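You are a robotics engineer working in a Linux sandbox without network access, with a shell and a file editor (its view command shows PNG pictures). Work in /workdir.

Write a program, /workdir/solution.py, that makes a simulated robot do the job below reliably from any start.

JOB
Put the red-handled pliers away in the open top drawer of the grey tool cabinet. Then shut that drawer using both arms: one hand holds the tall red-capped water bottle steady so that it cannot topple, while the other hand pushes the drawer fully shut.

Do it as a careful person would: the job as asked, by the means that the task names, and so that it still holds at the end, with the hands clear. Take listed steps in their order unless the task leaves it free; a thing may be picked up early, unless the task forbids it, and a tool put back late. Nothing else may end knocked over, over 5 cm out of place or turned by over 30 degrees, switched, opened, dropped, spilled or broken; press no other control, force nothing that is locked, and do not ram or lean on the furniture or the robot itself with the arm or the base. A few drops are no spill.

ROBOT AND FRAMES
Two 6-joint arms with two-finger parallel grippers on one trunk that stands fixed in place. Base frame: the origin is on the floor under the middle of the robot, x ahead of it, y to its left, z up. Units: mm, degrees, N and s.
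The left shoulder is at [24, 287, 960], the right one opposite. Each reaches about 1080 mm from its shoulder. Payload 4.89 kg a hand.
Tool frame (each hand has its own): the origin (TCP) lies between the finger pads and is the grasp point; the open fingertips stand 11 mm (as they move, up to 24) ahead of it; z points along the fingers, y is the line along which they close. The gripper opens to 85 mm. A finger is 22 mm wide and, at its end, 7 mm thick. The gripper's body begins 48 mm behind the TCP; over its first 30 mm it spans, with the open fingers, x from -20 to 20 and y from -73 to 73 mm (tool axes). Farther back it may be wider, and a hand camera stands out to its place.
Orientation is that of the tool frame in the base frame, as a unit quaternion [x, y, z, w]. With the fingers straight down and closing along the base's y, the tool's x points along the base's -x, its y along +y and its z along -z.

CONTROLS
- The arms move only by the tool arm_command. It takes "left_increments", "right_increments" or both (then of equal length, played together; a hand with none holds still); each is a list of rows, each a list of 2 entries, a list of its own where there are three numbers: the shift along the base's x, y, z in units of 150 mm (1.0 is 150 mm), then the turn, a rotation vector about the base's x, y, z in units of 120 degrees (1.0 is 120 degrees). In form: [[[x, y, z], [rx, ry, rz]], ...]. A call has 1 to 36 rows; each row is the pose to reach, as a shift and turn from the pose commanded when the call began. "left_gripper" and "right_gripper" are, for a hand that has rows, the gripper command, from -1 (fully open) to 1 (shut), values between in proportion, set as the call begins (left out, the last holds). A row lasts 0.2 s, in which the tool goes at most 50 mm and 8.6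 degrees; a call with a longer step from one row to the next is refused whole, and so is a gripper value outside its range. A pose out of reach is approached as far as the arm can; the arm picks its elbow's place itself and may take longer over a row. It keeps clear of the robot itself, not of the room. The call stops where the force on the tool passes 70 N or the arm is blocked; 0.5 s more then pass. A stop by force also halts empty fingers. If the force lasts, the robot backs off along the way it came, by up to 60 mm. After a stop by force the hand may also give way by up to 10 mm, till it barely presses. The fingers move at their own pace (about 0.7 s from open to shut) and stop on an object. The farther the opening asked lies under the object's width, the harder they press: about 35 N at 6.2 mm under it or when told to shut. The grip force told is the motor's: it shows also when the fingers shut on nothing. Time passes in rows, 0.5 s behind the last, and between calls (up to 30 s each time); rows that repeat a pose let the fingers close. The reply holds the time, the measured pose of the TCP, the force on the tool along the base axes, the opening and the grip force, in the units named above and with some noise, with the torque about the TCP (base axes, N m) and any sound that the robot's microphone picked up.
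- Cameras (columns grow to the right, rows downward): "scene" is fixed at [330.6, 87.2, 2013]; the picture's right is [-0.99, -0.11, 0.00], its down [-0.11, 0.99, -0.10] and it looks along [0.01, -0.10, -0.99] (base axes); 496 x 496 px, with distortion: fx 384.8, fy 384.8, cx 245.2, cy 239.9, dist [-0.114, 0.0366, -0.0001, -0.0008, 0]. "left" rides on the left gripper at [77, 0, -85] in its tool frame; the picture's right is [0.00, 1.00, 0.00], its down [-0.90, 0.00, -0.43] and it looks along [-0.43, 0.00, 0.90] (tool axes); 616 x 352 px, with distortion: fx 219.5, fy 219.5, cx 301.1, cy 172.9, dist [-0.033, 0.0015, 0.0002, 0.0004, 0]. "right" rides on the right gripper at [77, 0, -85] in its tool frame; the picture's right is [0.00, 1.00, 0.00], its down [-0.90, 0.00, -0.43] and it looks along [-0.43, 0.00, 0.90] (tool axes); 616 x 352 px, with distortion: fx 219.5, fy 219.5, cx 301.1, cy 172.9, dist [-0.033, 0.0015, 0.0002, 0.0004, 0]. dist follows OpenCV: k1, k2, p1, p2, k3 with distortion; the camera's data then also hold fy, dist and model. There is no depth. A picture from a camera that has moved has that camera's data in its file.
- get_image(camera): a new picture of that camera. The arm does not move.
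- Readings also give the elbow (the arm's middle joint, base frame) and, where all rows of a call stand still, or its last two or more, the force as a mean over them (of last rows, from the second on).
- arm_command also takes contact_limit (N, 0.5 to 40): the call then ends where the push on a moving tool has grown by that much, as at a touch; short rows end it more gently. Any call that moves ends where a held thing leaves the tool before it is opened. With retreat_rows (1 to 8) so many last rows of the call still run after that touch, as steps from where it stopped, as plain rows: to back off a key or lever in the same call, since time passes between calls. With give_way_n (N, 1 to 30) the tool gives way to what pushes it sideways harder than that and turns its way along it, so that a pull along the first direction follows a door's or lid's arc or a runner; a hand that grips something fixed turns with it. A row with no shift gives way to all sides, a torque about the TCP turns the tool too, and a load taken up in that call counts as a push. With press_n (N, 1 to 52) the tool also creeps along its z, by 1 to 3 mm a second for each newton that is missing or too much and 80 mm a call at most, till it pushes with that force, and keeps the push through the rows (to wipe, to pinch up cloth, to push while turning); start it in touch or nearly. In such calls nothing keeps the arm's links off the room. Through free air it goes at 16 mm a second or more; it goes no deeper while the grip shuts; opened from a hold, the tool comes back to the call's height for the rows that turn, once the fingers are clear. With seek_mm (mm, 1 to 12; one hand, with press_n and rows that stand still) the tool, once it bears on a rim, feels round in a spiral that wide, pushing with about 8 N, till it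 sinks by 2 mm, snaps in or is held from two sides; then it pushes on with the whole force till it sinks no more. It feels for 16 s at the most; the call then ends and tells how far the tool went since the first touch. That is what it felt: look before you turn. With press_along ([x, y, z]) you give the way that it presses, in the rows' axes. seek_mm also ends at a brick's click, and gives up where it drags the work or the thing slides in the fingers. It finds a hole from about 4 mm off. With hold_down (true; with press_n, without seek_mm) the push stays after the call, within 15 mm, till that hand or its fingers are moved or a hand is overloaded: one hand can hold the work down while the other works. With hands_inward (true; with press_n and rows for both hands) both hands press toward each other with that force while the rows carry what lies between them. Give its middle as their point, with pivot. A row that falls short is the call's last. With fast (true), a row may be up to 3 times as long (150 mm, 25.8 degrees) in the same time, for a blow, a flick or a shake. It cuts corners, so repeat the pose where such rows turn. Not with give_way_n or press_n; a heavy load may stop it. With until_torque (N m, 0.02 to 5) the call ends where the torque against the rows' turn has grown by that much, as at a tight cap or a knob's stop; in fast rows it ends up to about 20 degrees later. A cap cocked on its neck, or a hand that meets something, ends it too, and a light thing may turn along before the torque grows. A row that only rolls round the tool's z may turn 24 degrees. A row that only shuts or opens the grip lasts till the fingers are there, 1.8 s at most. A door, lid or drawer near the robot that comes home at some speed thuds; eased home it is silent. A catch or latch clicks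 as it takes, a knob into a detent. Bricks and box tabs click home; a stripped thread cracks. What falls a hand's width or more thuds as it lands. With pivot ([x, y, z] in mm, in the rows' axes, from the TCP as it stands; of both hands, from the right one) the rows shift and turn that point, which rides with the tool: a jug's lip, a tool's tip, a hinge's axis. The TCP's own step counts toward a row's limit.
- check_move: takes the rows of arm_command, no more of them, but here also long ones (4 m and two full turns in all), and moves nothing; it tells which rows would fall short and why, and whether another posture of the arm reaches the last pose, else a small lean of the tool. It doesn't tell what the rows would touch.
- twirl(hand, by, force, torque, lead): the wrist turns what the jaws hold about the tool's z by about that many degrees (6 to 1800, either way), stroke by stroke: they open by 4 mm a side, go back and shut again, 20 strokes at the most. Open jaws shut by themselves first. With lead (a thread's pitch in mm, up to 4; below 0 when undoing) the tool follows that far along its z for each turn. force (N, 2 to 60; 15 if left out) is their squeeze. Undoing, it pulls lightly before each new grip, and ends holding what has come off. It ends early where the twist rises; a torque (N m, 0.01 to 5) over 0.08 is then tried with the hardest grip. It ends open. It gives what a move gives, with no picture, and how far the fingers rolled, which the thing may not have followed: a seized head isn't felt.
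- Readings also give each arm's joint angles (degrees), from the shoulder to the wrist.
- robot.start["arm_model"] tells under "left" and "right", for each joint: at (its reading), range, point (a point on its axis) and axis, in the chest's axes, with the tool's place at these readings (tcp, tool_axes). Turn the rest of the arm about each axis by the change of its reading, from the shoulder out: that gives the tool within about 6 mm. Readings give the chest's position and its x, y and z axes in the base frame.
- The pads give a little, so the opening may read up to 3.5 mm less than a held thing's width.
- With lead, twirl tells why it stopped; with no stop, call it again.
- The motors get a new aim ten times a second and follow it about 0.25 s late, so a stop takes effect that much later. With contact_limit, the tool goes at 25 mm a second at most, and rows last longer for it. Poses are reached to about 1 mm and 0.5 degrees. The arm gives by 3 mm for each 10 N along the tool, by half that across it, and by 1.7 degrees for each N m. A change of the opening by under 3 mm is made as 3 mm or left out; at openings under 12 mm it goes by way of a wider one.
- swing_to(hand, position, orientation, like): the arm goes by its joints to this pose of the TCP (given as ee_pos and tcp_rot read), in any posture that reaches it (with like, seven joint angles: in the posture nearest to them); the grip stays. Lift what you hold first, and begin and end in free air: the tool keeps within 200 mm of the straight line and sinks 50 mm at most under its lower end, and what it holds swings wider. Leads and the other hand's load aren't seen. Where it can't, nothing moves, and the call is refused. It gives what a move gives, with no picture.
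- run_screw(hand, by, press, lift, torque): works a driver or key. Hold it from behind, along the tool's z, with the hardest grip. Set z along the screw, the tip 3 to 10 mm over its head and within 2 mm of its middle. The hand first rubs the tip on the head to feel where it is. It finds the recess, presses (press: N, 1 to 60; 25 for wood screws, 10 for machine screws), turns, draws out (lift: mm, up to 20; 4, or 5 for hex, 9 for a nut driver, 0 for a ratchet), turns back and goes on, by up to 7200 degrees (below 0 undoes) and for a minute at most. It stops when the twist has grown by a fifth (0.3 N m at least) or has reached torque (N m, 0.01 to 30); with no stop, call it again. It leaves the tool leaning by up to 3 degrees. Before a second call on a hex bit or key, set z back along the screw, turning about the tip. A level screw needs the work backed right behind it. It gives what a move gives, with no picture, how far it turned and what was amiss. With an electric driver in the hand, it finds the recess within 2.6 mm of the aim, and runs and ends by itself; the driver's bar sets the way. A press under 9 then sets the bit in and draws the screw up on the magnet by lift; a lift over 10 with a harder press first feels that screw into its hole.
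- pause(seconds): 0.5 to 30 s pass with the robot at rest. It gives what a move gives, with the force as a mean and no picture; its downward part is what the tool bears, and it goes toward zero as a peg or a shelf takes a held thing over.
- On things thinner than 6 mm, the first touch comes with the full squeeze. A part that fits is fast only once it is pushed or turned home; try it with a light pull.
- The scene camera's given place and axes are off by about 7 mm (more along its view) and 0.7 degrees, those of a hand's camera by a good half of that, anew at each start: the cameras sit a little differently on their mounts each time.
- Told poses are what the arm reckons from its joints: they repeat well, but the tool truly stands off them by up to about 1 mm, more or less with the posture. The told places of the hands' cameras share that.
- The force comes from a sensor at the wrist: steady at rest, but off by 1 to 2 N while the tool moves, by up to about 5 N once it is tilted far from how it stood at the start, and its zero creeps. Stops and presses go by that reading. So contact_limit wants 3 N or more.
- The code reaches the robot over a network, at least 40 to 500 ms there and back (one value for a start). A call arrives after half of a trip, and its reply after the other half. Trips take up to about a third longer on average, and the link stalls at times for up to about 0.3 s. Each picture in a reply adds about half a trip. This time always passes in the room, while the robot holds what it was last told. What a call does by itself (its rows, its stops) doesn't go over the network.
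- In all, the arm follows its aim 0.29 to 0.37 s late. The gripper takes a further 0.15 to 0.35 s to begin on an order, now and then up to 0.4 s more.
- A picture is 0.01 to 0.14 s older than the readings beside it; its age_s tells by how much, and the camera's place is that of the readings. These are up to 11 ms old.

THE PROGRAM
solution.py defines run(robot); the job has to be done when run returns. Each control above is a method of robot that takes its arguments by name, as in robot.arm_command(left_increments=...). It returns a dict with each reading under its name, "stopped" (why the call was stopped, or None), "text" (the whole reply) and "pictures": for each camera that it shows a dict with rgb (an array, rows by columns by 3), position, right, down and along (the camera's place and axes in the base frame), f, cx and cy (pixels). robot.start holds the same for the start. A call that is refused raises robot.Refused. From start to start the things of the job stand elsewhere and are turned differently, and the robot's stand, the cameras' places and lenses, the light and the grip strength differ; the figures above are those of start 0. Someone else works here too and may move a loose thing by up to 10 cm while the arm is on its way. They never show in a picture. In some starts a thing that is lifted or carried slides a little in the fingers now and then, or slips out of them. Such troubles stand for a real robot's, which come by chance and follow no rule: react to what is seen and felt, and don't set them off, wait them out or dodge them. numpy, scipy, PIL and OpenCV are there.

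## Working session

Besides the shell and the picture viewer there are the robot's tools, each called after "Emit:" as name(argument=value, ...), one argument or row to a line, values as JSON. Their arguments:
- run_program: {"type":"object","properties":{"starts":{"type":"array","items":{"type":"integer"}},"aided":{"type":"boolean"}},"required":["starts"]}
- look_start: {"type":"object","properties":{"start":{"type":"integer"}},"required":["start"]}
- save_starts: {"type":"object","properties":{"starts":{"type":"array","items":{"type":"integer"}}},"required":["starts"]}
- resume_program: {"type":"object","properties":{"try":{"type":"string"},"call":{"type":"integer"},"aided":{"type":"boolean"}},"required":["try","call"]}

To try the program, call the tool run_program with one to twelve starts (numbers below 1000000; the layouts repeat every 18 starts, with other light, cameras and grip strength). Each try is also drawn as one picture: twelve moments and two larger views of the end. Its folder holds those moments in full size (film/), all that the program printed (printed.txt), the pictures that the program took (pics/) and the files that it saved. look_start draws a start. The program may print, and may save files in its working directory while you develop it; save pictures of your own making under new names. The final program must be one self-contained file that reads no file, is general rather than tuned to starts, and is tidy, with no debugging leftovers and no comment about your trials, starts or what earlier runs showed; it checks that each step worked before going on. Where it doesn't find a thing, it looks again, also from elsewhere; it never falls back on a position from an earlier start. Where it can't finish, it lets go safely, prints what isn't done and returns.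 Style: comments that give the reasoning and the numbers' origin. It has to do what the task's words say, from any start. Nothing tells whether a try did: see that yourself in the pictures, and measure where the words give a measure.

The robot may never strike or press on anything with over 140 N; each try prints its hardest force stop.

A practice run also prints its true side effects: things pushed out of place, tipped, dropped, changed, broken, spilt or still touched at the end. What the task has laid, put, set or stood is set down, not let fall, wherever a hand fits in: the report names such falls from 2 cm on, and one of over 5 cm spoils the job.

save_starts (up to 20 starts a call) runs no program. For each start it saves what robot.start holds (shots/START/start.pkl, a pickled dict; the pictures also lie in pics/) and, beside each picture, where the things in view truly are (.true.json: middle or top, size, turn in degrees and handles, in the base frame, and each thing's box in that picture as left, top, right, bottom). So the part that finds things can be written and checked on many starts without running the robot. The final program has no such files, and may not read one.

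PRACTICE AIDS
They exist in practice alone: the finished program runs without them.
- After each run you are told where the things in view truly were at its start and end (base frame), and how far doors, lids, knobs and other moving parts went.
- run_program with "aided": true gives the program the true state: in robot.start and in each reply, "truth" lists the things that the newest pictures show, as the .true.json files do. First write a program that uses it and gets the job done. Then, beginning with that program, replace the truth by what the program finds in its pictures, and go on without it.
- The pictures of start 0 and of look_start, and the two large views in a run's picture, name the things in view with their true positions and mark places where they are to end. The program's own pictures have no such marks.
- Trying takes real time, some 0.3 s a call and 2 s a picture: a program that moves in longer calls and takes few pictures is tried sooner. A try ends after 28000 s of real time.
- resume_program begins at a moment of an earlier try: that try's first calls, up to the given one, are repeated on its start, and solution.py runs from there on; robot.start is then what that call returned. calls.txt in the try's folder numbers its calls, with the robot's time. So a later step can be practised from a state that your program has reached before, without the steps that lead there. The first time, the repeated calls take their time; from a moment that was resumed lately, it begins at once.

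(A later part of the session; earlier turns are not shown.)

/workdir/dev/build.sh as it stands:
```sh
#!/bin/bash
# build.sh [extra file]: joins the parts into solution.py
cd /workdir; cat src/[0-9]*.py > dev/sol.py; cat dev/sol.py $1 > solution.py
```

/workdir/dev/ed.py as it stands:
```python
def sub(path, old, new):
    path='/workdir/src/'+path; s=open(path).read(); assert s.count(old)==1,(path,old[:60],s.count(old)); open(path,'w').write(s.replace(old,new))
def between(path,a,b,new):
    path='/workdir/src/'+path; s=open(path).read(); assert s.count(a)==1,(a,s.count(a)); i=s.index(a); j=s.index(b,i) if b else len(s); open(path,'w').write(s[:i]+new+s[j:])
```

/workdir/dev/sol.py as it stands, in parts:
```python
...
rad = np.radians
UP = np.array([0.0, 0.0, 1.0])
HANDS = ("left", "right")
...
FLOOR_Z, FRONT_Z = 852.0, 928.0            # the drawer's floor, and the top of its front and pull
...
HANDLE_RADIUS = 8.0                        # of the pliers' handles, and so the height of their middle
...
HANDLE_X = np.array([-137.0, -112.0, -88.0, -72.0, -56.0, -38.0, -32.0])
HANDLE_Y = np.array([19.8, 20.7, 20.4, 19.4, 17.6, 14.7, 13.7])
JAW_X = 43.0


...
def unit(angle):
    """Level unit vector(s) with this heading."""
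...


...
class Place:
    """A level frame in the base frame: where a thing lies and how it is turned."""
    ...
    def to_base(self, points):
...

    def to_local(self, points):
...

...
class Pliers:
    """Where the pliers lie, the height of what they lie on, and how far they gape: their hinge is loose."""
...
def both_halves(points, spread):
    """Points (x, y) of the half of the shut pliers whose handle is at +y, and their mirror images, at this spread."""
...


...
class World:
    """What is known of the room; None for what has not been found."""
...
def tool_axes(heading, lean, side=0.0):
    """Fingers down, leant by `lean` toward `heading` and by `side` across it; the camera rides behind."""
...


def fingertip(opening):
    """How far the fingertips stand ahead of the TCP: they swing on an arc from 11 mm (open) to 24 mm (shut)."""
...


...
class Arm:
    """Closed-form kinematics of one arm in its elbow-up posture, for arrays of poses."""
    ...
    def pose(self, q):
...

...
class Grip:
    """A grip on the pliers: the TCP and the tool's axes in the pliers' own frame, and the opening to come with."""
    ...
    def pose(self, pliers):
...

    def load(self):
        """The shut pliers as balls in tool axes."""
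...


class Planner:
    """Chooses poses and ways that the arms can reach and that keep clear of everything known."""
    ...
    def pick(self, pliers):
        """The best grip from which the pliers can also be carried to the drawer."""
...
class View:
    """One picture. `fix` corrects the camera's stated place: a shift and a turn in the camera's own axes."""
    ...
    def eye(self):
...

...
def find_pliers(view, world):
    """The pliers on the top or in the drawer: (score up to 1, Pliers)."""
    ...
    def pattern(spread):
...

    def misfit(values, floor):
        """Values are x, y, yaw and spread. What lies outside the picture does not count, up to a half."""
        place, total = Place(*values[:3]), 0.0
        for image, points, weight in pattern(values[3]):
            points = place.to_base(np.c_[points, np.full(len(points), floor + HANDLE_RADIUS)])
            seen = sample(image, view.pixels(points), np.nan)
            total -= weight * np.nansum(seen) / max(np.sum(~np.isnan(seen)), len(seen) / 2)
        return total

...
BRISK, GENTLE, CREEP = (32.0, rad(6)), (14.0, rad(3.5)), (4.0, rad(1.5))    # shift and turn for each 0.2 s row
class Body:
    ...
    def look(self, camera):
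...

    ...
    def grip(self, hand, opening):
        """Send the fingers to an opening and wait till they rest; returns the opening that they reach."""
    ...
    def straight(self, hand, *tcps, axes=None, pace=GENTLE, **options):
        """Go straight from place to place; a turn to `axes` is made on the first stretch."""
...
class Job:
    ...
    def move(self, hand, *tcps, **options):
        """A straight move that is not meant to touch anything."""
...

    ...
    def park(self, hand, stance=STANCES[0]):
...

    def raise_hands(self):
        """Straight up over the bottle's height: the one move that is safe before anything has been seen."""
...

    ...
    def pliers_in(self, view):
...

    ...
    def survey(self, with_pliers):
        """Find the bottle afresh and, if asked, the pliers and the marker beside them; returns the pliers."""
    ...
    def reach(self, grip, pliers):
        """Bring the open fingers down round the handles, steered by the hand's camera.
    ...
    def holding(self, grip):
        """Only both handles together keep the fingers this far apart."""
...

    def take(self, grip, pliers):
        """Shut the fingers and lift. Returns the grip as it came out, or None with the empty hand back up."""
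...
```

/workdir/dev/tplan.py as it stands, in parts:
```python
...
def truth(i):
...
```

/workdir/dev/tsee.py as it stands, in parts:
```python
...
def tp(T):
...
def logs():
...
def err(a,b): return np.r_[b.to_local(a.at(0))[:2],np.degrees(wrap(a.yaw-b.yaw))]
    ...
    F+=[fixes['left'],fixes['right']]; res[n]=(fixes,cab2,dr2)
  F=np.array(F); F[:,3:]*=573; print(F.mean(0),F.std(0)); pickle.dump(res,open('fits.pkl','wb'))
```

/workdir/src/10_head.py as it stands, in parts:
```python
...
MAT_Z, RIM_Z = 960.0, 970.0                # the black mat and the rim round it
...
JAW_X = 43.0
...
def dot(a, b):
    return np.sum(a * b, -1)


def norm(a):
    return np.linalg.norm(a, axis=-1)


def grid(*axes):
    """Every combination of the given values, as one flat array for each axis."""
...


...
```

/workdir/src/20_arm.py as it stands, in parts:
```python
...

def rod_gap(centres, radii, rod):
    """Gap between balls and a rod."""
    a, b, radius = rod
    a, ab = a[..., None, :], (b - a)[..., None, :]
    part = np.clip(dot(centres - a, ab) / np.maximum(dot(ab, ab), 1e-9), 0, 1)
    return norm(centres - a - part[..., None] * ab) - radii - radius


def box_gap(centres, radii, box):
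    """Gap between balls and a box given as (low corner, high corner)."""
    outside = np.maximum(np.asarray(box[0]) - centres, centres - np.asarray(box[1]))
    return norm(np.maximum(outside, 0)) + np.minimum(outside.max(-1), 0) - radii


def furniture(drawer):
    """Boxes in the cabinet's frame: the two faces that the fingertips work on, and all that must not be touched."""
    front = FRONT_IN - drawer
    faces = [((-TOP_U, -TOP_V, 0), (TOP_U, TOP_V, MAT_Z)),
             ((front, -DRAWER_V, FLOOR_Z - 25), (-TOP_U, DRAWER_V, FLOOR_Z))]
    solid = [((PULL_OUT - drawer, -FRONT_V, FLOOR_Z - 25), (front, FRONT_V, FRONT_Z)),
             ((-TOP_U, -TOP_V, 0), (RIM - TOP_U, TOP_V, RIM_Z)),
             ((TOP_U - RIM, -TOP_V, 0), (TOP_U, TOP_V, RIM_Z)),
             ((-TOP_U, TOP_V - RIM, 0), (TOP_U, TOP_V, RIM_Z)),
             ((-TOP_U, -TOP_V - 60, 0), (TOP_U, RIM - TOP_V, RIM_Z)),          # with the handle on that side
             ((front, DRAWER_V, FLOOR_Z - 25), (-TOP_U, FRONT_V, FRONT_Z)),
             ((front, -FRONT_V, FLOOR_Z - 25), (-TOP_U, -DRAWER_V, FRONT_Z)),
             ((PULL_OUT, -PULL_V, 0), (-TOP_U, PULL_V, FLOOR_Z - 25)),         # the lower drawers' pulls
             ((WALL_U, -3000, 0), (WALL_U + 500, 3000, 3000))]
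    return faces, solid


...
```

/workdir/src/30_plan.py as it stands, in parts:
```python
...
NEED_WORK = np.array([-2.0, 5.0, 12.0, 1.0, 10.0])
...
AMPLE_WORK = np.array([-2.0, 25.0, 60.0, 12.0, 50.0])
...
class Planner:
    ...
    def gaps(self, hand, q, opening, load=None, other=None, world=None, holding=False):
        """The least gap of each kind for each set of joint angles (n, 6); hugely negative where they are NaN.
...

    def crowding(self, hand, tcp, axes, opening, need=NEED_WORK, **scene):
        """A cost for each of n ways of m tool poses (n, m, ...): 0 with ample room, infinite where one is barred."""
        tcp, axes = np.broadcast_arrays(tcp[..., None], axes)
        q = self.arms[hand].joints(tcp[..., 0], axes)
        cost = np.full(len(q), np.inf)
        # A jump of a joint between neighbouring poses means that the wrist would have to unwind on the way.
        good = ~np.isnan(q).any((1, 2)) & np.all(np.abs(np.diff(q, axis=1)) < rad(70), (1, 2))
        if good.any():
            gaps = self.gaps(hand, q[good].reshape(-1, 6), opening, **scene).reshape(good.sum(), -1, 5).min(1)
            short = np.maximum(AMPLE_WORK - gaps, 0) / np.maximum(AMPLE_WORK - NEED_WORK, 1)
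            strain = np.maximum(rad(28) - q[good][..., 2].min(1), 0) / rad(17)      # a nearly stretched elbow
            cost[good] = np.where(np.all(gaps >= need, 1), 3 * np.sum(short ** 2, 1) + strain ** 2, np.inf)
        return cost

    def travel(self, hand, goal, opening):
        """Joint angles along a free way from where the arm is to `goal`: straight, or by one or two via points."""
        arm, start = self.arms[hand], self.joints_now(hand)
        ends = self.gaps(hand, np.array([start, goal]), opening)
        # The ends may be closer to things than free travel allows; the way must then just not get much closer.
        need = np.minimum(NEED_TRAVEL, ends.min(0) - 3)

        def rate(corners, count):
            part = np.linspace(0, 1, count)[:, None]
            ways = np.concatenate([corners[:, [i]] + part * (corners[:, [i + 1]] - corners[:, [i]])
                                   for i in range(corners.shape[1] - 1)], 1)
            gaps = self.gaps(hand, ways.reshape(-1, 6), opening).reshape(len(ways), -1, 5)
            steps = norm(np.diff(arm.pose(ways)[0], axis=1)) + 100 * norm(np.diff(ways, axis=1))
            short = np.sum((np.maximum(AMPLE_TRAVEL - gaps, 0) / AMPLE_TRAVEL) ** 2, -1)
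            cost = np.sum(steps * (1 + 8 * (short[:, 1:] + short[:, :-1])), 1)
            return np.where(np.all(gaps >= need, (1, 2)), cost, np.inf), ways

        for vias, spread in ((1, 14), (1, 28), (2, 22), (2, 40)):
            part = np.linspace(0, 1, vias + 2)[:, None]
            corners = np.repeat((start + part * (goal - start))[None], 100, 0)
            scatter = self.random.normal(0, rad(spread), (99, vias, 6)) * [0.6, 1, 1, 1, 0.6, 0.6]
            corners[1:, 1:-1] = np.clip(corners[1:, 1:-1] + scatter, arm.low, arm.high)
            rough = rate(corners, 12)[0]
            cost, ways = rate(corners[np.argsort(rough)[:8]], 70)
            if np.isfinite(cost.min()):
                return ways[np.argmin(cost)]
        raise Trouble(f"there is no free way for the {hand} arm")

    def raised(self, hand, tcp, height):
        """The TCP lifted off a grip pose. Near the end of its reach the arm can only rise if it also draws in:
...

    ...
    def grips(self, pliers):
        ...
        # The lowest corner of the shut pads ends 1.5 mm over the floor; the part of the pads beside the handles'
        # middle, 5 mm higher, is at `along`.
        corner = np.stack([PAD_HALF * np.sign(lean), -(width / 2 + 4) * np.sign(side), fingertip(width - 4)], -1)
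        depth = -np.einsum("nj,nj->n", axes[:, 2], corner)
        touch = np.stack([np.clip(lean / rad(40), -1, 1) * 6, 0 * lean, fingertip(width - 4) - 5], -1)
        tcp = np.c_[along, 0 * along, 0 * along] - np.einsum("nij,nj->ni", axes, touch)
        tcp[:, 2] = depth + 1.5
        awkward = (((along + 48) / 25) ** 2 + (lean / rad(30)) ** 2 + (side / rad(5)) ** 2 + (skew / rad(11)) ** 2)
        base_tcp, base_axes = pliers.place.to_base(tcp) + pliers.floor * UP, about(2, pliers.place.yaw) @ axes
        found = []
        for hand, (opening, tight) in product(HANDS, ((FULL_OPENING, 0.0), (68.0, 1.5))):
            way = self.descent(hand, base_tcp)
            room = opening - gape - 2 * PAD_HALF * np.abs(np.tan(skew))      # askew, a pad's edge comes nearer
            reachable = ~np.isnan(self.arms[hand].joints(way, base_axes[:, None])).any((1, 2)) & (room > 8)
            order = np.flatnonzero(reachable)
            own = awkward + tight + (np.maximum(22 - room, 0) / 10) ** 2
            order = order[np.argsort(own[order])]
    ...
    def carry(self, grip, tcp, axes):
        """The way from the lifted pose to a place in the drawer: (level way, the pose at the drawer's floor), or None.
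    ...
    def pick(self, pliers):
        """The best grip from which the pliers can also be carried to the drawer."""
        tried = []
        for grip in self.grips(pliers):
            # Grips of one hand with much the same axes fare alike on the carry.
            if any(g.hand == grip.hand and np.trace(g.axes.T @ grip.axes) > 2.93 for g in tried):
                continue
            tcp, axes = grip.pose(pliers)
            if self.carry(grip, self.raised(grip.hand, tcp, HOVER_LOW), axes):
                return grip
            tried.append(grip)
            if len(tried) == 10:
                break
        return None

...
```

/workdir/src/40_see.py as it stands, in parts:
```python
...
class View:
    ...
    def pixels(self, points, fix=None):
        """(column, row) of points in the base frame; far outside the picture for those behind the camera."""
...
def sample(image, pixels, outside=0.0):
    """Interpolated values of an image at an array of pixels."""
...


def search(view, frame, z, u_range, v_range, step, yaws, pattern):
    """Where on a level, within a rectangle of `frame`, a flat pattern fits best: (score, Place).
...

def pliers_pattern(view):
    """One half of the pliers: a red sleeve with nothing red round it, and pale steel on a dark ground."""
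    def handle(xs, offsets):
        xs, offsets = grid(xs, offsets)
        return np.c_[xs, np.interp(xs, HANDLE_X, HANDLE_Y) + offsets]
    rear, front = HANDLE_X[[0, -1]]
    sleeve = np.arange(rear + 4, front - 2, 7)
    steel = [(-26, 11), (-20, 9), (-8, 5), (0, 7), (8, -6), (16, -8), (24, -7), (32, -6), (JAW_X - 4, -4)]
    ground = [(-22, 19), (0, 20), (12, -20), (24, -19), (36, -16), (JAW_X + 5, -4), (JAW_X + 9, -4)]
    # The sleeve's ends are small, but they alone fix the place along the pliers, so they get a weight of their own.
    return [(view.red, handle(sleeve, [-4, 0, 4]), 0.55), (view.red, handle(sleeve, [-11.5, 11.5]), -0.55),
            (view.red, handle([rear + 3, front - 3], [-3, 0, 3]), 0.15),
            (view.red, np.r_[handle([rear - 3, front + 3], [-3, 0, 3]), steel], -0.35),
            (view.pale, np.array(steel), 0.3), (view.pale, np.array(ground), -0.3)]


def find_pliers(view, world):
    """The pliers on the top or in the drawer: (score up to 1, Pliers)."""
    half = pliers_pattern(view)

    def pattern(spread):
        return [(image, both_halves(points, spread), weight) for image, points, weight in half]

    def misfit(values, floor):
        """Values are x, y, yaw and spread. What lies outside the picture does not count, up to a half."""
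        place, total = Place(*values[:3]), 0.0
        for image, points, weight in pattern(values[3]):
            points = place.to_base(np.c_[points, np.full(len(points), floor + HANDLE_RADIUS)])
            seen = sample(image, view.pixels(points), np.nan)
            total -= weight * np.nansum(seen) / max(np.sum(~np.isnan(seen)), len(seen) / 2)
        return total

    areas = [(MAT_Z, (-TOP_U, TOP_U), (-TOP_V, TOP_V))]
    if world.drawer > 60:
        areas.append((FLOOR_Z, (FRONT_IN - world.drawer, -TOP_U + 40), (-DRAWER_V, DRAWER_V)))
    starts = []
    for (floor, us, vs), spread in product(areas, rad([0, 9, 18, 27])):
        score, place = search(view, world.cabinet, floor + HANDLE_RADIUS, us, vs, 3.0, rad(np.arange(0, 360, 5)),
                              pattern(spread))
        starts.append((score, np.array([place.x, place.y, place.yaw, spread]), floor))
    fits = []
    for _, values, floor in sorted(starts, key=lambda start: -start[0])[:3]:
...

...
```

```bash
cd /workdir/runs/007_start1; ls pics film; cat calls.txt | tail -7; python - <<'E'
import cv2,glob,numpy as np
f=sorted(glob.glob('pics/*_left.png'))[-4:]
ims=[cv2.imread(x) for x in f]
for i in range(len(f)): cv2.putText(ims[i],f[i],(5,20),0,.6,(0,255,255))
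while len(ims)<4: ims.append(ims[0]*0)
cv2.imwrite('/tmp/a.png',np.vstack([np.hstack(ims[:2]),np.hstack(ims[2:])]))
E
```

```text
film:
00_0s.png
01_7s.png
02_19s.png
03_25s.png
04_32s.png
05_43s.png
06_56s.png
07_67s.png
08_72s.png
09_79s.png
10_86s.png
11_86s.png

pics:
052_left.json
052_left.png
055_left.json
055_left.png
37 79.2 s arm_command
38 80.3 s arm_command
39 81.5 s pause
40 82.9 s arm_command
41 83.1 s get_image
42 86.0 s arm_command
43 86.2 s get_image
```

View /tmp/a.png

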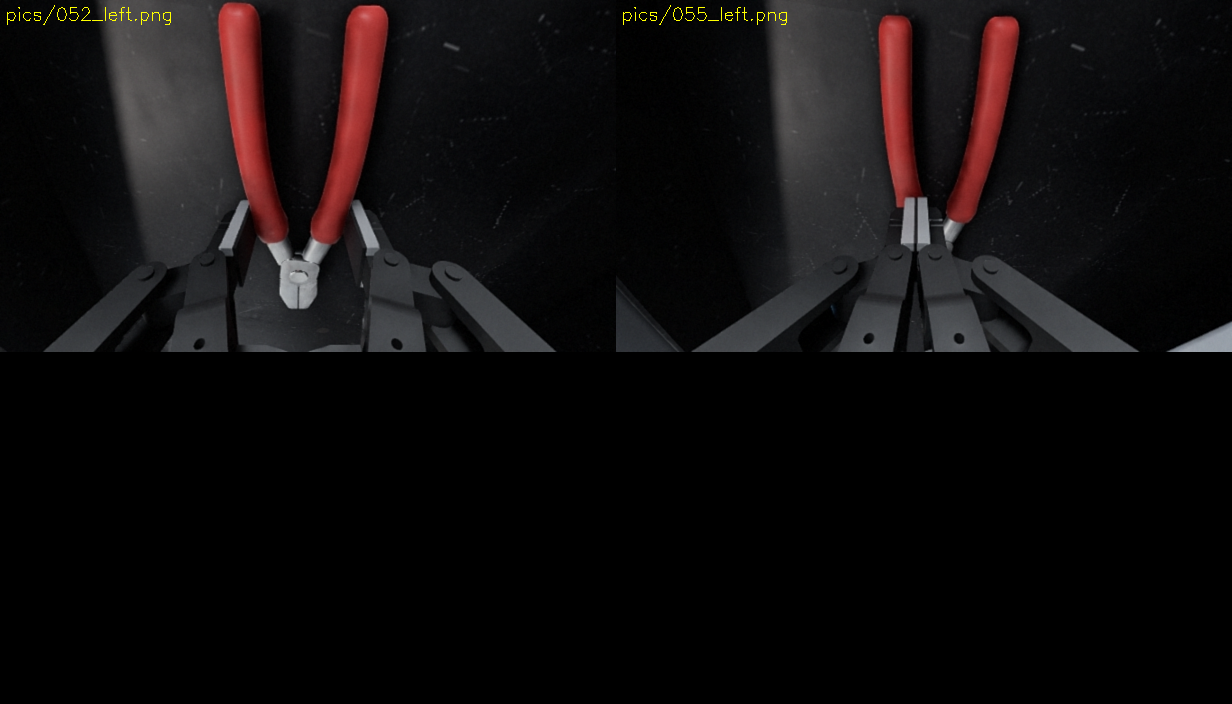

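```bash
cd /workdir; cat > dev/exp.py <<'E'


def run(robot):
    import builtins
    job=Job(robot); b=job.body; P=job.planner
    say=builtins.print; globals()['print']=lambda *a,**k:None
    job.raise_hands(); pl=job.survey(True); h='left'
    for trial in range(18):
        along,dz=[(-48,0),(-36,0),(-85,0)][trial%3]
        ax=tool_axes(0. if np.cos(pl.place.yaw)>0 else np.pi,0.); w=2*(np.interp(along-11,HANDLE_X,HANDLE_Y)+8)
        g=Grip(h,np.array([along,0,fingertip(w-4)+1.5+dz]),ax,85.,w)
        if pl.spread>rad(6): g=replace(g,tcp=np.array([-33,0,g.tcp[2]]))
        seen=job.reach(g,pl)
        if not seen: pl=job.survey(True); say('moved'); continue
        pl=seen; g2=job.take(g,pl); res='lost in lift'; 
        if g2:
            tcp=b.pose(h)[0]; t0=b.readings['t']; m=b.readings['left_moment']
            s=b.straight(h,*[tcp+[0,y,0] for y in (-50,0,-50,0,-50,0)]); res='lost after %.1f'%(b.readings['t']-t0) if s else 'held'
            if not s:
                b.look(h)
                s=b.straight(h,tcp-50*UP,pace=CREEP,contact_limit=9); res+=' set %.1f'%(b.pose(h)[0][2]-tcp[2]+45)+('' if job.holding(g2) else ' LOST')
            b.grip(h,85); job.move(h,tcp+65*UP)
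        say(trial,g.tcp[0],res)
        pl=job.pliers_in(b.look(h)) or job.survey(True)
E
dev/build.sh dev/exp.py
```

```text
(no output)
```

Emit:
run_program(
  starts=[1],
)

```text
start 1: the program ran to its end; ended at 642 s after 323 calls; force stops 0; side effects: none; picture: runs/008_start1/film.png
truly, at the start (base frame, mm): pliers middle [612.0, 295.0, 968.0], turned -29.0 degrees; top tool cabinet drawer inside top [476.0, 50.0, 852.0], turned -90.0 degrees; deionized water bottle middle [645.0, -245.0, 1081.0], turned 170.0 degrees; top tool cabinet drawer middle [386.0, 50.0, 872.0], slid to 250.0 (shut 0.0, open 375.0); lid middle [645.0, -245.0, 1195.0], turned 170.0 degrees; marker pen middle [832.0, 220.0, 969.0], turned 90.0 degrees
truly, at the end (base frame, mm): pliers middle [611.0, 253.0, 968.0], turned -28.0 degrees; top tool cabinet drawer inside top [476.0, 50.0, 852.0], turned -90.0 degrees; deionized water bottle middle [645.0, -245.0, 1081.0], turned 170.0 degrees; top tool cabinet drawer middle [386.0, 50.0, 872.0], slid to 250.0 (shut 0.0, open 375.0); marker pen middle [832.0, 220.0, 969.0], turned 90.0 degrees; lid middle [645.0, -245.0, 1195.0], turned 170.0 degrees; second tool cabinet drawer middle [636.0, 50.0, 779.0], slid to 0.0 (shut 0.0, open 375.0)
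truly, parts that move: top tool cabinet drawer slides from 0 (shut) to 375 (open) mm: 250 at the start, 250 to 250 on the way, 250 at the end; second tool cabinet drawer slides from 0 (shut) to 375 (open) mm: 0 at the start, 0 to 0 on the way, 0 at the end; third tool cabinet drawer slides from 0 (shut) to 375 (open) mm: 0 at the start, 0 to 0 on the way, 0 at the end; fourth tool cabinet drawer slides from 0 (shut) to 375 (open) mm: 0 at the start, 0 to 0 on the way, 0 at the end
0 -48.0 lost in lift
1 -36.0 held set 0.5
2 -85.0 held set 0.4
3 -48.0 held set 3.1
4 -36.0 held set 0.3
5 -85.0 held set 0.5
6 -48.0 held set 3.6
7 -36.0 held set -0.1
8 -85.0 held set 0.0
9 -48.0 lost in lift
10 -36.0 held set 0.1
11 -85.0 held set -0.1
12 -48.0 held set 2.4
13 -36.0 lost after 2.0
14 -85.0 held set 0.4
15 -48.0 held set 0.9
16 -36.0 held set 0.8
17 -85.0 held set -0.2
```

```bash
cd /workdir; python - <<'E'
s=open('dev/exp.py').read()
s=s.replace("range(18)","range(28)").replace("[(-48,0),(-36,0),(-85,0)][trial%3]","[(-85,0),(-66,0),(-48,0),(-36,0)][trial%4]")
s=s.replace("say(trial,g.tcp[0],res)","R.setdefault(g.tcp[0],[]).append(res.replace('held set ',''))").replace("    job.raise_hands();","    R={}; job.raise_hands();")
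s+="    for k in R: say(k,R[k])\n"
open('dev/exp.py','w').write(s)
E
dev/build.sh dev/exp.py
```

```text
(no output)
```

Emit:
run_program(
  starts=[1,0],
)

```text
start 1: the program ran to its end; ended at 964 s after 490 calls; force stops 0; side effects: pliers was let fall 5 cm into its place; picture: runs/009_start1/film.png
truly, at the start (base frame, mm): pliers middle [612.0, 295.0, 968.0], turned -29.0 degrees; top tool cabinet drawer inside top [476.0, 50.0, 852.0], turned -90.0 degrees; deionized water bottle middle [645.0, -245.0, 1081.0], turned 170.0 degrees; top tool cabinet drawer middle [386.0, 50.0, 872.0], slid to 250.0 (shut 0.0, open 375.0); lid middle [645.0, -245.0, 1195.0], turned 170.0 degrees; marker pen middle [832.0, 220.0, 969.0], turned 90.0 degrees
truly, at the end (base frame, mm): pliers middle [598.0, 184.0, 968.0], turned -37.0 degrees; top tool cabinet drawer inside top [476.0, 50.0, 852.0], turned -90.0 degrees; deionized water bottle middle [645.0, -245.0, 1081.0], turned 170.0 degrees; top tool cabinet drawer middle [386.0, 50.0, 872.0], slid to 250.0 (shut 0.0, open 375.0); marker pen middle [832.0, 220.0, 969.0], turned 90.0 degrees; lid middle [645.0, -245.0, 1195.0], turned 170.0 degrees; second tool cabinet drawer middle [636.0, 50.0, 779.0], slid to 0.0 (shut 0.0, open 375.0); third tool cabinet drawer middle [636.0, 50.0, 685.0], slid to 0.0 (shut 0.0, open 375.0)
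truly, parts that move: top tool cabinet drawer slides from 0 (shut) to 375 (open) mm: 250 at the start, 250 to 250 on the way, 250 at the end; second tool cabinet drawer slides from 0 (shut) to 375 (open) mm: 0 at the start, 0 to 0 on the way, 0 at the end; third tool cabinet drawer slides from 0 (shut) to 375 (open) mm: 0 at the start, 0 to 0 on the way, 0 at the end; fourth tool cabinet drawer slides from 0 (shut) to 375 (open) mm: 0 at the start, 0 to 0 on the way, 0 at the end
-85.0 ['-0.2', '0.7', '0.4', 'lost after 3.9', '0.6', '0.4', '0.0']
-66.0 ['lost in lift', '0.2', '0.0', 'lost after 1.9', '0.3', 'lost in lift', 'lost in lift']
-48.0 ['0.6', '-0.2', '0.6', '0.1', '1.2', '0.8', '0.6']
-36.0 ['0.7', 'lost in lift', '0.5', 'lost in lift', '0.4', '0.2', 'lost after 2.0']

start 0: the program ran to its end; ended at 1080 s after 482 calls; force stops 0; side effects: none; picture: runs/009_start0/film.png
truly, at the start (base frame, mm): pliers middle [594.0, 93.0, 968.0], turned 105.0 degrees; top tool cabinet drawer inside top [426.0, 0.0, 852.0], turned -90.0 degrees; deionized water bottle middle [685.0, -201.0, 1081.0], turned 121.0 degrees; top tool cabinet drawer middle [336.0, 0.0, 872.0], slid to 250.0 (shut 0.0, open 375.0); lid middle [685.0, -201.0, 1195.0], turned 121.0 degrees; marker pen middle [750.0, 57.0, 969.0], turned 90.0 degrees
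truly, at the end (base frame, mm): pliers middle [605.0, -5.0, 968.0], turned 89.0 degrees; top tool cabinet drawer inside top [426.0, 0.0, 852.0], turned -90.0 degrees; deionized water bottle middle [685.0, -201.0, 1081.0], turned 121.0 degrees; top tool cabinet drawer middle [336.0, 0.0, 872.0], slid to 250.0 (shut 0.0, open 375.0); marker pen middle [750.0, 57.0, 969.0], turned 90.0 degrees; lid middle [685.0, -201.0, 1195.0], turned 121.0 degrees
truly, parts that move: top tool cabinet drawer slides from 0 (shut) to 375 (open) mm: 250 at the start, 250 to 250 on the way, 250 at the end
-85.0 ['lost after 4.1', '0.4', 'lost in lift', '0.3', 'lost in lift', '0.8', 'lost in lift']
-66.0 ['lost in lift', '0.4', '-0.4', '1.0', '0.4', '0.3', 'lost in lift']
-48.0 ['0.3', '0.7', 'lost in lift', '0.2', 'lost in lift', '2.6', 'lost in lift']
-36.0 ['1.6', '0.5', 'lost in lift', '0.3', '0.1', '0.8', '0.9']
```

```bash
cd /workdir; dev/build.sh; cd dev; cat > tdrawer.py <<'E'
from tstress import *
def one(a):
    i,u,yaw,sp=a; s,w,_=truth(i); arms={h:Arm(h,s) for h in HANDS}; Q=park(arms); P=Planner(arms,w,lambda h:Q[h])
    c=w.cabinet.to_base([u,60,0])+47*unit(w.cabinet.yaw+rad(yaw)); pl=Pliers(Place(c[0],c[1],w.cabinet.yaw+rad(yaw)),FLOOR_Z,rad(sp))
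    pts=both_halves(np.r_[np.c_[HANDLE_X,HANDLE_Y],[(40,0)]],pl.spread); L=w.cabinet.to_local(pl.place.to_base(np.c_[pts,0*pts[:,0]]))
    if L[:,0].min()<-455: return ' '
    return '#' if P.pick(pl) else '.'
if __name__=='__main__':
  us=range(-420,-199,20); yaws=(0,30,60,90,120,150,180)
  with Pool(2) as p:
    for i,sp in ((1,0),(4,0),(1,26)):
        R=np.array(p.map(one,[(i,u,y,sp) for y in yaws for u in us],1)).reshape(len(yaws),-1)
        print('layout',i,'spread',sp,'u',us[0],'..',us[-1])
        for y,r in zip(yaws,R): print('%4d'%y,' '.join(r))
E
time python tdrawer.py
```

```text
Still running in the background as job /tmp/bash_jobs.1000/224b96b987b4 (pid 2690).
```

```bash
cat /tmp/bash_jobs.1000/224b96b987b4/stdout; ps aux | grep tdrawer | head -4
```

```text
agent     2856  0.0  0.0   4320  2692 ?        S    19:50   0:00 grep tdrawer
```

```bash
kill -- -$(cat /tmp/bash_jobs.1000/224b96b987b4/pid); cd /workdir/dev; python - <<'E'
from ed import *
P='30_plan.py'
between(P,"        if good.any():\n            gaps = self.gaps(hand, q[good]","    def travel(",'''        gaps = np.full((len(q), 5), np.inf)
        # The last pose is the tightest as a rule; checking it first spares most of the work on barred ways.
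        for poses in (q[:, -1:], q[:, :-1]):
            if good.any() and poses.size:
                least = self.gaps(hand, poses[good].reshape(-1, 6), opening, **scene).reshape(good.sum(), -1, 5).min(1)
                gaps[good] = np.minimum(gaps[good], least)
                good &= np.all(gaps >= NEED_WORK, 1)
        short = np.maximum(AMPLE_WORK - gaps[good], 0) / np.maximum(AMPLE_WORK - NEED_WORK, 1)
        strain = np.maximum(rad(28) - q[good][..., 2].min(1), 0) / rad(17)          # a nearly stretched elbow
        cost[good] = 3 * np.sum(short ** 2, 1) + strain ** 2
        return cost

''')
sub(P,"opening, need=NEED_WORK, **scene)","opening, **scene)")
A='20_arm.py'
between(A,"def rod_gap(","def furniture(",'''def rod_gap(centres, radii, rod):
    """Gap between balls and a rod."""
    a, b, radius = rod
    offset, ab = centres - a[..., None, :], (b - a)[..., None, :]
    part = np.clip(dot(offset, ab) / np.maximum(dot(ab, ab), 1e-9), 0, 1)
    return norm(offset - part[..., None] * ab) - radii - radius


def box_gap(centres, radii, box):
    """Gap between balls and a box given as (low corner, high corner)."""
    x, y, z = (np.maximum(low - centres[..., i], centres[..., i] - high) for i, (low, high) in enumerate(zip(*box)))
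    outside = np.sqrt(np.maximum(x, 0) ** 2 + np.maximum(y, 0) ** 2 + np.maximum(z, 0) ** 2)
    return outside + np.minimum(np.maximum(np.maximum(x, y), z), 0) - radii


''')
H='10_head.py'
sub(H,"return np.sum(a * b, -1)",'return np.einsum("...i,...i->...", a, b)')
sub(H,"return np.linalg.norm(a, axis=-1)","return np.sqrt(dot(a, a))")
E
./build.sh; python - <<'E'
from tdrawer import *
import cProfile
cProfile.run("print(one((1,-260,90,0)))",'/tmp/prof')
import pstats; pstats.Stats('/tmp/prof').sort_stats('tottime').print_stats(7)
E
```

```text
.
Sat Dec 26 19:51:07 2026    /tmp/prof

         118250 function calls (118240 primitive calls) in 0.622 seconds

   Ordered by: internal time
   List reduced from 184 to 7 due to restriction <7>

   ncalls  tottime  percall  cumtime  percall filename:lineno(function)
      765    0.184    0.000    0.325    0.000 /workdir/dev/sol.py:237(rod_gap)
     2527    0.120    0.000    0.120    0.000 {built-in method numpy._core._multiarray_umath.c_einsum}
      720    0.064    0.000    0.106    0.000 /workdir/dev/sol.py:245(box_gap)
     2880    0.042    0.000    0.042    0.000 /workdir/dev/sol.py:247(<genexpr>)
     2126    0.025    0.000    0.025    0.000 {method 'reduce' of 'numpy.ufunc' objects}
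       45    0.021    0.000    0.554    0.012 /workdir/dev/sol.py:328(gaps)
       51    0.019    0.000    0.039    0.001 /workdir/dev/sol.py:198(joints)
```

```bash
cd /workdir/dev; sed -i "s/    return '#' if P.pick(pl) else '.'/    G=P.grips(pl)\n    return str(min(9,int(np.log2(len(G))))) if G else '.'/" tdrawer.py; time timeout 500 python tdrawer.py; timeout 60 python - <<'E'
from tdrawer import *
i=1;u=-340;yaw=0;sp=0
s,w,_=truth(i); arms={h:Arm(h,s) for h in HANDS}; Q=park(arms); P=Planner(arms,w,lambda h:Q[h])
for u,yaw in ((-340,0),(-340,90),(-300,30)):
    c=w.cabinet.to_base([u,60,0])+47*unit(w.cabinet.yaw+rad(yaw)); pl=Pliers(Place(c[0],c[1],w.cabinet.yaw+rad(yaw)),FLOOR_Z,rad(sp))
    t=time.time(); print(bool(P.pick(pl)),time.time()-t)
E
```

```text
layout 1 spread 0 u -420 .. -200
   0       9 9 8 8 8 7 9 8 .
  30       9 9 9 8 7 8 8 6 .
  60     9 9 9 9 8 9 7 . . .
  90 . 8 9 9 9 9 8 . . . . .
 120   8 9 9 9 9 8 8 1 . . .
 150       9 9 8 8 7 9 6 . .
 180       9 9 8 8 8 7 9 . .
layout 4 spread 0 u -420 .. -200
   0       9 9 8 8 8 7 9 8 .
  30       9 9 9 8 7 8 8 6 .
  60     9 9 9 9 8 9 6 . . .
  90 . 8 9 9 9 9 8 . . . . .
 120   8 9 9 9 9 8 9 3 . . .
 150       9 9 9 8 8 9 7 . .
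 180       9 9 8 8 8 7 9 . .
layout 1 spread 26 u -420 .. -200
   0       7 7 7 7 7 6 . . .
  30         7 7 7 7 . . . .
  60       8 8 8 7 . . . . .
  90   . 7 8 8 8 5 . . . . .
 120   6 7 8 8 8 7 6 . . . .
 150       7 7 7 7 6 7 . . .
 180       8 7 7 7 7 7 7 . .
True 0.5045020580291748
True 0.5778636932373047
False 9.253817319869995
real	0m25.542s
user	0m47.822s
sys	0m1.714s
```

```bash
cd /workdir/runs/006_start7; python - <<'E'
import cv2,glob,numpy as np
f=sorted(glob.glob('pics/*_left.png'))[2:6]+sorted(glob.glob('../006_start3/pics/*_right.png'))[-3:-1]
ims=[cv2.imread(x) for x in f]
for i in range(len(f)): cv2.putText(ims[i],f[i],(5,20),0,.6,(0,255,255))
cv2.imwrite('/tmp/a.png',np.vstack([np.hstack(ims[i:i+2]) for i in (0,2,4)]))
E
```

```text
(no output)
```

View /tmp/a.png

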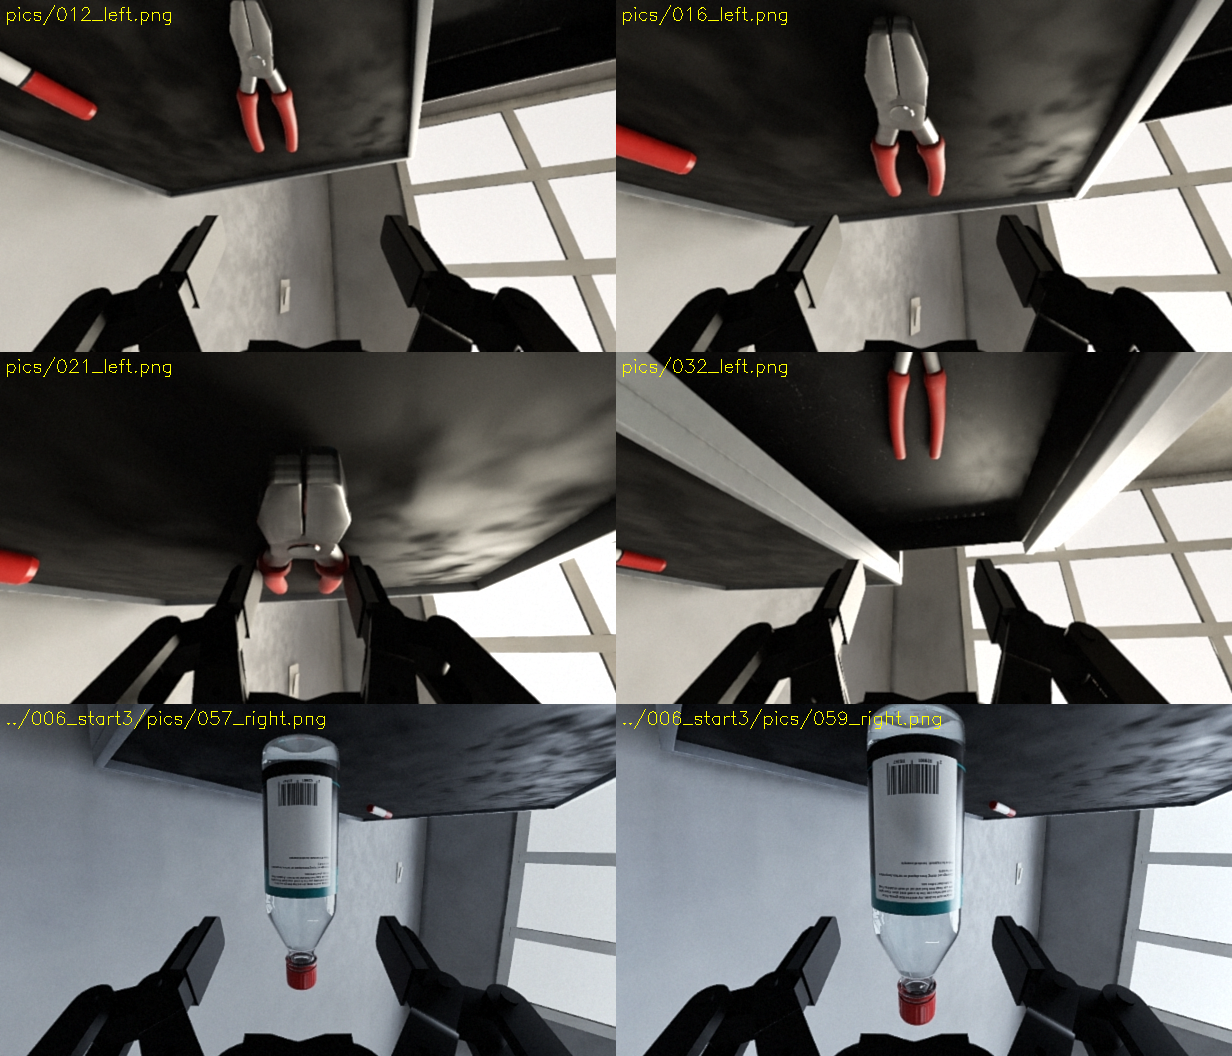

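```bash
cd /workdir/dev; python - <<'E'
from ed import *
S='40_see.py'
sub(S,"""        for image, points, weight in pattern(values[3]):
            points = place.to_base(np.c_[points, np.full(len(points), floor + HANDLE_RADIUS)])
""","""        for image, points, weight in pattern(values[3]):
            z = floor + (STEEL_TOP if image is view.pale else HANDLE_RADIUS)
            points = place.to_base(np.c_[points, np.full(len(points), z)])
""")
sub('10_head.py',"JAW_X = 43.0\n","JAW_X, STEEL_TOP = 43.0, 14.0\n")
E
./build.sh; cat > tpl.py <<'E'
from tsee import *
import sol
from multiprocessing import Pool
res=pickle.load(open('fits.pkl','rb'))
def rv(T):
    p=tp(T); o=p.to_base([41,-2,0]); return Place(o[0],o[1],p.yaw+rad(1.7))
def one(a):
    n,log=a; E=[]; fixes,cab,dr=res[n]; w=World(cab,0); T={}
    for tag,c,p,pose,tr in log:
        T.update({t['name']:t for t in tr})
        if tag in('high','low') and c!='scene':
            v=View(c,p,fixes[c]); t=rv(T); d=t.to_base([-48,0,968])-v.eye(); el=np.degrees(np.arctan2(-d[2],norm(d[:2]))); row=[n,el,np.sign(dot(d,unit(t.yaw)))]
            for z in (8,14):
                sol.STEEL_TOP=z; sc,pl=find_pliers(v,w); row+=[sc,*err(replace(pl.place,yaw=pl.place.yaw+pl.spread/2),t)]
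            E.append(row)
    return E
cv2.setNumThreads(1)
with Pool(2) as P: A=np.array(sum(P.map(one,list(logs())),[]))
np.set_printoptions(precision=2); print(A[np.argsort(A[:,1])])
E
python tpl.py
```

```text
[[  2.    30.78   1.     0.58   1.88  -5.62  -2.28   0.62   2.29  -5.17  -2.03]
 [  7.    33.31  -1.     0.91 -10.25   3.07   0.59   0.89 -11.11   1.72  -0.26]
 [  3.    41.52  -1.     0.92  -4.72   0.69  -0.65   0.92  -3.25   3.03   0.83]
 [  2.    43.53   1.     0.73   3.02  -6.14  -2.7    0.71   2.66  -4.38  -1.7 ]
 [  7.    45.75  -1.     0.9   -5.97   1.69  -0.82   0.86  -6.82   2.16  -0.67]
 [  1.    45.84   1.     0.79   0.53  -5.     0.76   0.73   0.08  -1.8   -0.63]
 [  0.    47.25   1.     0.72  -2.59  -1.38  -1.19   0.71  -2.57  -1.03  -0.91]
 [ 35.    49.49   1.     1.     1.87   0.63   0.18   0.96   1.86   0.67   0.17]
 [  8.    53.98   1.     1.     2.09  -1.04  -0.05   0.97   2.05  -0.81   0.1 ]
 [  3.    55.98  -1.     0.93  -1.81   1.05   0.1    0.93  -1.91   1.     0.01]
 [ 29.    58.71   1.     0.99  -0.14  -0.07  -1.11   0.94   0.76   2.6    0.66]
 [ 35.    60.11   1.     0.99   0.59   1.02   0.37   0.97  -0.64   1.2    0.37]
 [ 33.    60.47   1.     1.     2.61  -0.6   -0.41   0.97   2.07  -0.54  -0.1 ]
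 [ 30.    61.48   1.     0.76  -0.13  -1.12  -0.7    0.74  -0.2   -1.3   -0.9 ]
 [  8.    63.52   1.     0.99   0.1    0.1    1.58   0.96   0.14  -0.2    1.39]
 [  6.    63.79  -1.     0.92  -3.79  -0.43   0.84   0.91  -3.96  -0.34   0.87]
 [ 27.    65.76  -1.     0.98  -2.95   1.53   0.36   0.97  -3.8    1.     0.14]
 [ 28.    66.36   1.     0.82   0.38   2.21   0.81   0.81   0.36   2.65   1.09]
 [  0.    66.57   1.     0.8   -2.21  -1.15  -0.17   0.78  -1.86  -1.48  -0.71]
 [ 29.    67.22   1.     0.99  -1.25   0.01  -0.77   0.96  -2.85   0.25  -0.21]
 [  1.    68.25   1.     0.98   1.32  -0.13   0.4    0.96   0.03  -0.26   0.47]
 [ 33.    68.29   1.     1.     2.15  -0.03   0.33   0.97   2.17  -0.1    0.3 ]
 [  6.    69.21  -1.     0.92  -3.8    0.77   0.83   0.92  -3.92   0.22   0.5 ]
 [ 30.    70.3    1.     0.8    0.19  -0.5   -0.45   0.79   0.11  -0.14  -0.31]
 [ 27.    72.64  -1.     0.97  -3.37   1.04   0.26   0.96  -3.67   0.94   0.27]
 [ 34.    74.11   1.     1.    -0.79   0.79   0.3    0.99  -1.98   1.06   0.51]
 [  5.    75.52   1.     0.99   0.93   3.     1.31   0.98  -1.6    2.73   0.95]
 [  4.    77.76   1.     0.87  -0.34  -0.38  -0.36   0.85   1.63  -1.08  -0.85]
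 [  4.    78.35   1.     0.95   1.14  -1.18  -0.8    0.94  -0.81  -1.22  -0.72]
 [  5.    78.88   1.     1.     0.22   2.62   1.23   0.99  -1.52   1.96   0.59]
 [ 31.    82.43  -1.     0.89  -1.33   1.68   0.88   0.88  -2.95   1.34   0.65]
 [ 32.    82.65   1.     0.98   0.47   1.7    0.15   0.95  -0.62   1.63   0.07]
 [ 34.    83.27   1.     1.    -1.24   0.02  -0.6    0.99  -2.29  -0.04  -0.62]
 [ 28.    85.49   1.     0.95  -0.96   1.64   0.88   0.91  -0.98   1.98   1.06]
 [ 32.    88.23   1.     1.     0.47   1.09  -0.02   0.96   0.44   1.12  -0.  ]
 [ 31.    88.42   1.     0.9   -0.23   2.35   1.35   0.9   -0.25   2.39   1.39]]
```

```bash
cd /workdir/dev; python - <<'E'
from ed import *
S='40_see.py'
sub(S,"""        for image, points, weight in pattern(values[3]):
            z = floor + (STEEL_TOP if image is view.pale else HANDLE_RADIUS)
""","""        for i, (image, points, weight) in enumerate(pattern(values[3])):
            z = floor + (STEEL_TOP if i > 1 else HANDLE_RADIUS)
""")
E
./build.sh; sed -i 's/for z in (8,14)/for z in (11,13)/; s/print(A\[np.argsort(A\[:,1\])\])/print(A[np.argsort(A[:,1])][:18]); print(A.mean(0),A.std(0))/' tpl.py; python tpl.py
```

```text
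[[ 2.   30.78  1.    0.62  1.38 -3.93 -1.16  0.65 -0.11 -4.94 -2.05]
 [ 7.   33.31 -1.    0.88 -4.72  1.12 -0.57  0.84 -2.12  0.23 -1.06]
 [ 3.   41.52 -1.    0.9  -3.18  2.17  0.01  0.89 -2.    3.29  0.58]
 [ 2.   43.53  1.    0.74 -0.12 -4.91 -2.57  0.76 -1.88 -3.89 -1.48]
 [ 7.   45.75 -1.    0.85 -3.02  1.26 -1.04  0.83 -0.96  0.81 -1.49]
 [ 1.   45.84  1.    0.76  0.36 -2.18 -1.98  0.74 -1.31 -1.56 -2.31]
 [ 0.   47.25  1.    0.69 -3.03 -1.04 -1.15  0.65 -3.15 -0.12 -0.32]
 [35.   49.49  1.    1.   -1.51  1.1   0.33  1.   -2.6   0.92  0.6 ]
 [ 8.   53.98  1.    1.    0.71 -1.11 -0.84  1.   -1.87 -0.87  0.4 ]
 [ 3.   55.98 -1.    0.9  -2.35  1.45  0.15  0.9  -1.52  2.43  0.57]
 [29.   58.71  1.    0.98 -2.46  1.55 -0.18  0.97 -2.48  1.43 -0.3 ]
 [35.   60.11  1.    0.99 -1.58  0.98  0.17  0.99 -1.78  1.04  0.29]
 [33.   60.47  1.    1.    0.94 -0.51  0.81  0.99 -0.52 -0.2   0.42]
 [30.   61.48  1.    0.73  0.08 -1.7  -1.03  0.71  0.21 -1.69 -1.15]
 [ 8.   63.52  1.    0.99 -1.96  0.29  1.58  0.98 -2.91 -0.93  0.58]
 [ 6.   63.79 -1.    0.88 -3.76 -0.26  0.98  0.88 -3.93 -0.27  0.91]
 [27.   65.76 -1.    0.92 -3.33  1.35  0.51  0.91 -3.63  1.14  0.45]
 [28.   66.36  1.    0.81 -0.2   1.77  0.45  0.78  0.24  2.35  0.94]]
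[17.5  64.59  0.5   0.9  -1.21  0.26 -0.05  0.89 -1.58  0.29 -0.04] [13.74 15.    0.87  0.1   1.64  1.66  0.93  0.1   1.28  1.72  0.88]
```

```bash
cd /workdir/dev; python - <<'E'
from ed import *
S='40_see.py'
between(S,"def pliers_pattern(","    areas = [(MAT_Z",'''def pliers_pattern(view):
    """One half of the pliers: a red sleeve with nothing red round it, and pale steel on a dark ground.

    Each entry is (image, points, weight, height). The sleeve's sides show at its middle height; its ends and the
    steel show at their top, which matters when the camera looks flatly along the pliers.
    """
    def handle(xs, offsets):
        xs, offsets = grid(xs, offsets)
        return np.c_[xs, np.interp(xs, HANDLE_X, HANDLE_Y) + offsets]
    rear, front = HANDLE_X[[0, -1]]
    sleeve = np.arange(rear + 4, front - 2, 7)
    steel = [(-26, 11), (-20, 9), (-8, 5), (0, 7), (8, -6), (16, -8), (24, -7), (32, -6), (JAW_X - 4, -4)]
    ground = [(-22, 19), (0, 20), (12, -20), (24, -19), (36, -16), (JAW_X + 5, -4), (JAW_X + 9, -4)]
    # The sleeve's ends are small, but they alone fix the place along the pliers, so they get a weight of their own.
    return [(view.red, handle(sleeve, [-4, 0, 4]), 0.55, HANDLE_RADIUS),
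            (view.red, handle(sleeve, [-11.5, 11.5]), -0.55, HANDLE_RADIUS),
            (view.red, handle([rear + 3, front - 3], [-3, 0, 3]), 0.15, STEEL_TOP),
            (view.red, np.r_[handle([rear - 3, front + 3], [-3, 0, 3]), steel], -0.35, STEEL_TOP),
            (view.pale, steel, 0.3, STEEL_TOP), (view.pale, ground, -0.3, STEEL_TOP)]


def find_pliers(view, world):
    """The pliers on the top or in the drawer: (score up to 1, Pliers)."""
    half = pliers_pattern(view)

    def misfit(values, floor):
        """Values are x, y, yaw and spread. What lies outside the picture does not count, up to a half."""
        place, total = Place(*values[:3]), 0.0
        for image, points, weight, height in half:
            points = both_halves(points, values[3])
            seen = sample(image, view.pixels(place.to_base(np.c_[points, np.full(len(points), floor + height)])), np.nan)
            total -= weight * np.nansum(seen) / max(np.sum(~np.isnan(seen)), len(seen) / 2)
        return total

''')
sub(S,"""        score, place = search(view, world.cabinet, floor + HANDLE_RADIUS, us, vs, 3.0, rad(np.arange(0, 360, 5)),
                              pattern(spread))
""","""        pattern = [(image, both_halves(points, spread), weight) for image, points, weight, _ in half]
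        score, place = search(view, world.cabinet, floor + HANDLE_RADIUS, us, vs, 3.0, rad(np.arange(0, 360, 5)), pattern)
""")
sub('10_head.py',"43.0, 14.0","43.0, 13.0")
P='30_plan.py'
sub(P,"""        base_tcp, base_axes =""","""        awkward += (np.maximum(lean - rad(16), 0) / rad(24)) ** 2       # on the low side the camera sees too flatly
        base_tcp, base_axes =""")
sub(P,'''        """The best grip from which the pliers can also be carried to the drawer."""
''','''        """The best grip from which the pliers can also be carried to the drawer, unless they are in it already."""
''')
sub(P,"if self.carry(grip, self.raised(","if pliers.floor == FLOOR_Z or self.carry(grip, self.raised(")
E
./build.sh; time timeout 570 python tstress.py "range(144,684)"
```

```text
NOGRIP 302 14 reach [1056, 944] bottle 244 marker 109 spread 14 0.0
NOGRIP 311 5 reach [1014, 957] bottle 279 marker 108 spread 0 0.1
NOGRIP 410 14 reach [1057, 1008] bottle 326 marker 134 spread 28 0.0
NOGRIP 599 5 reach [1006, 896] bottle 213 marker 77 spread 0 0.1
NOGRIP 617 5 reach [1056, 1021] bottle 342 marker 137 spread 28 0.0
540 535 max t 1.1 mean t 0.4331481481481481
real	2m45.824s
user	5m12.894s
sys	0m15.916s
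```

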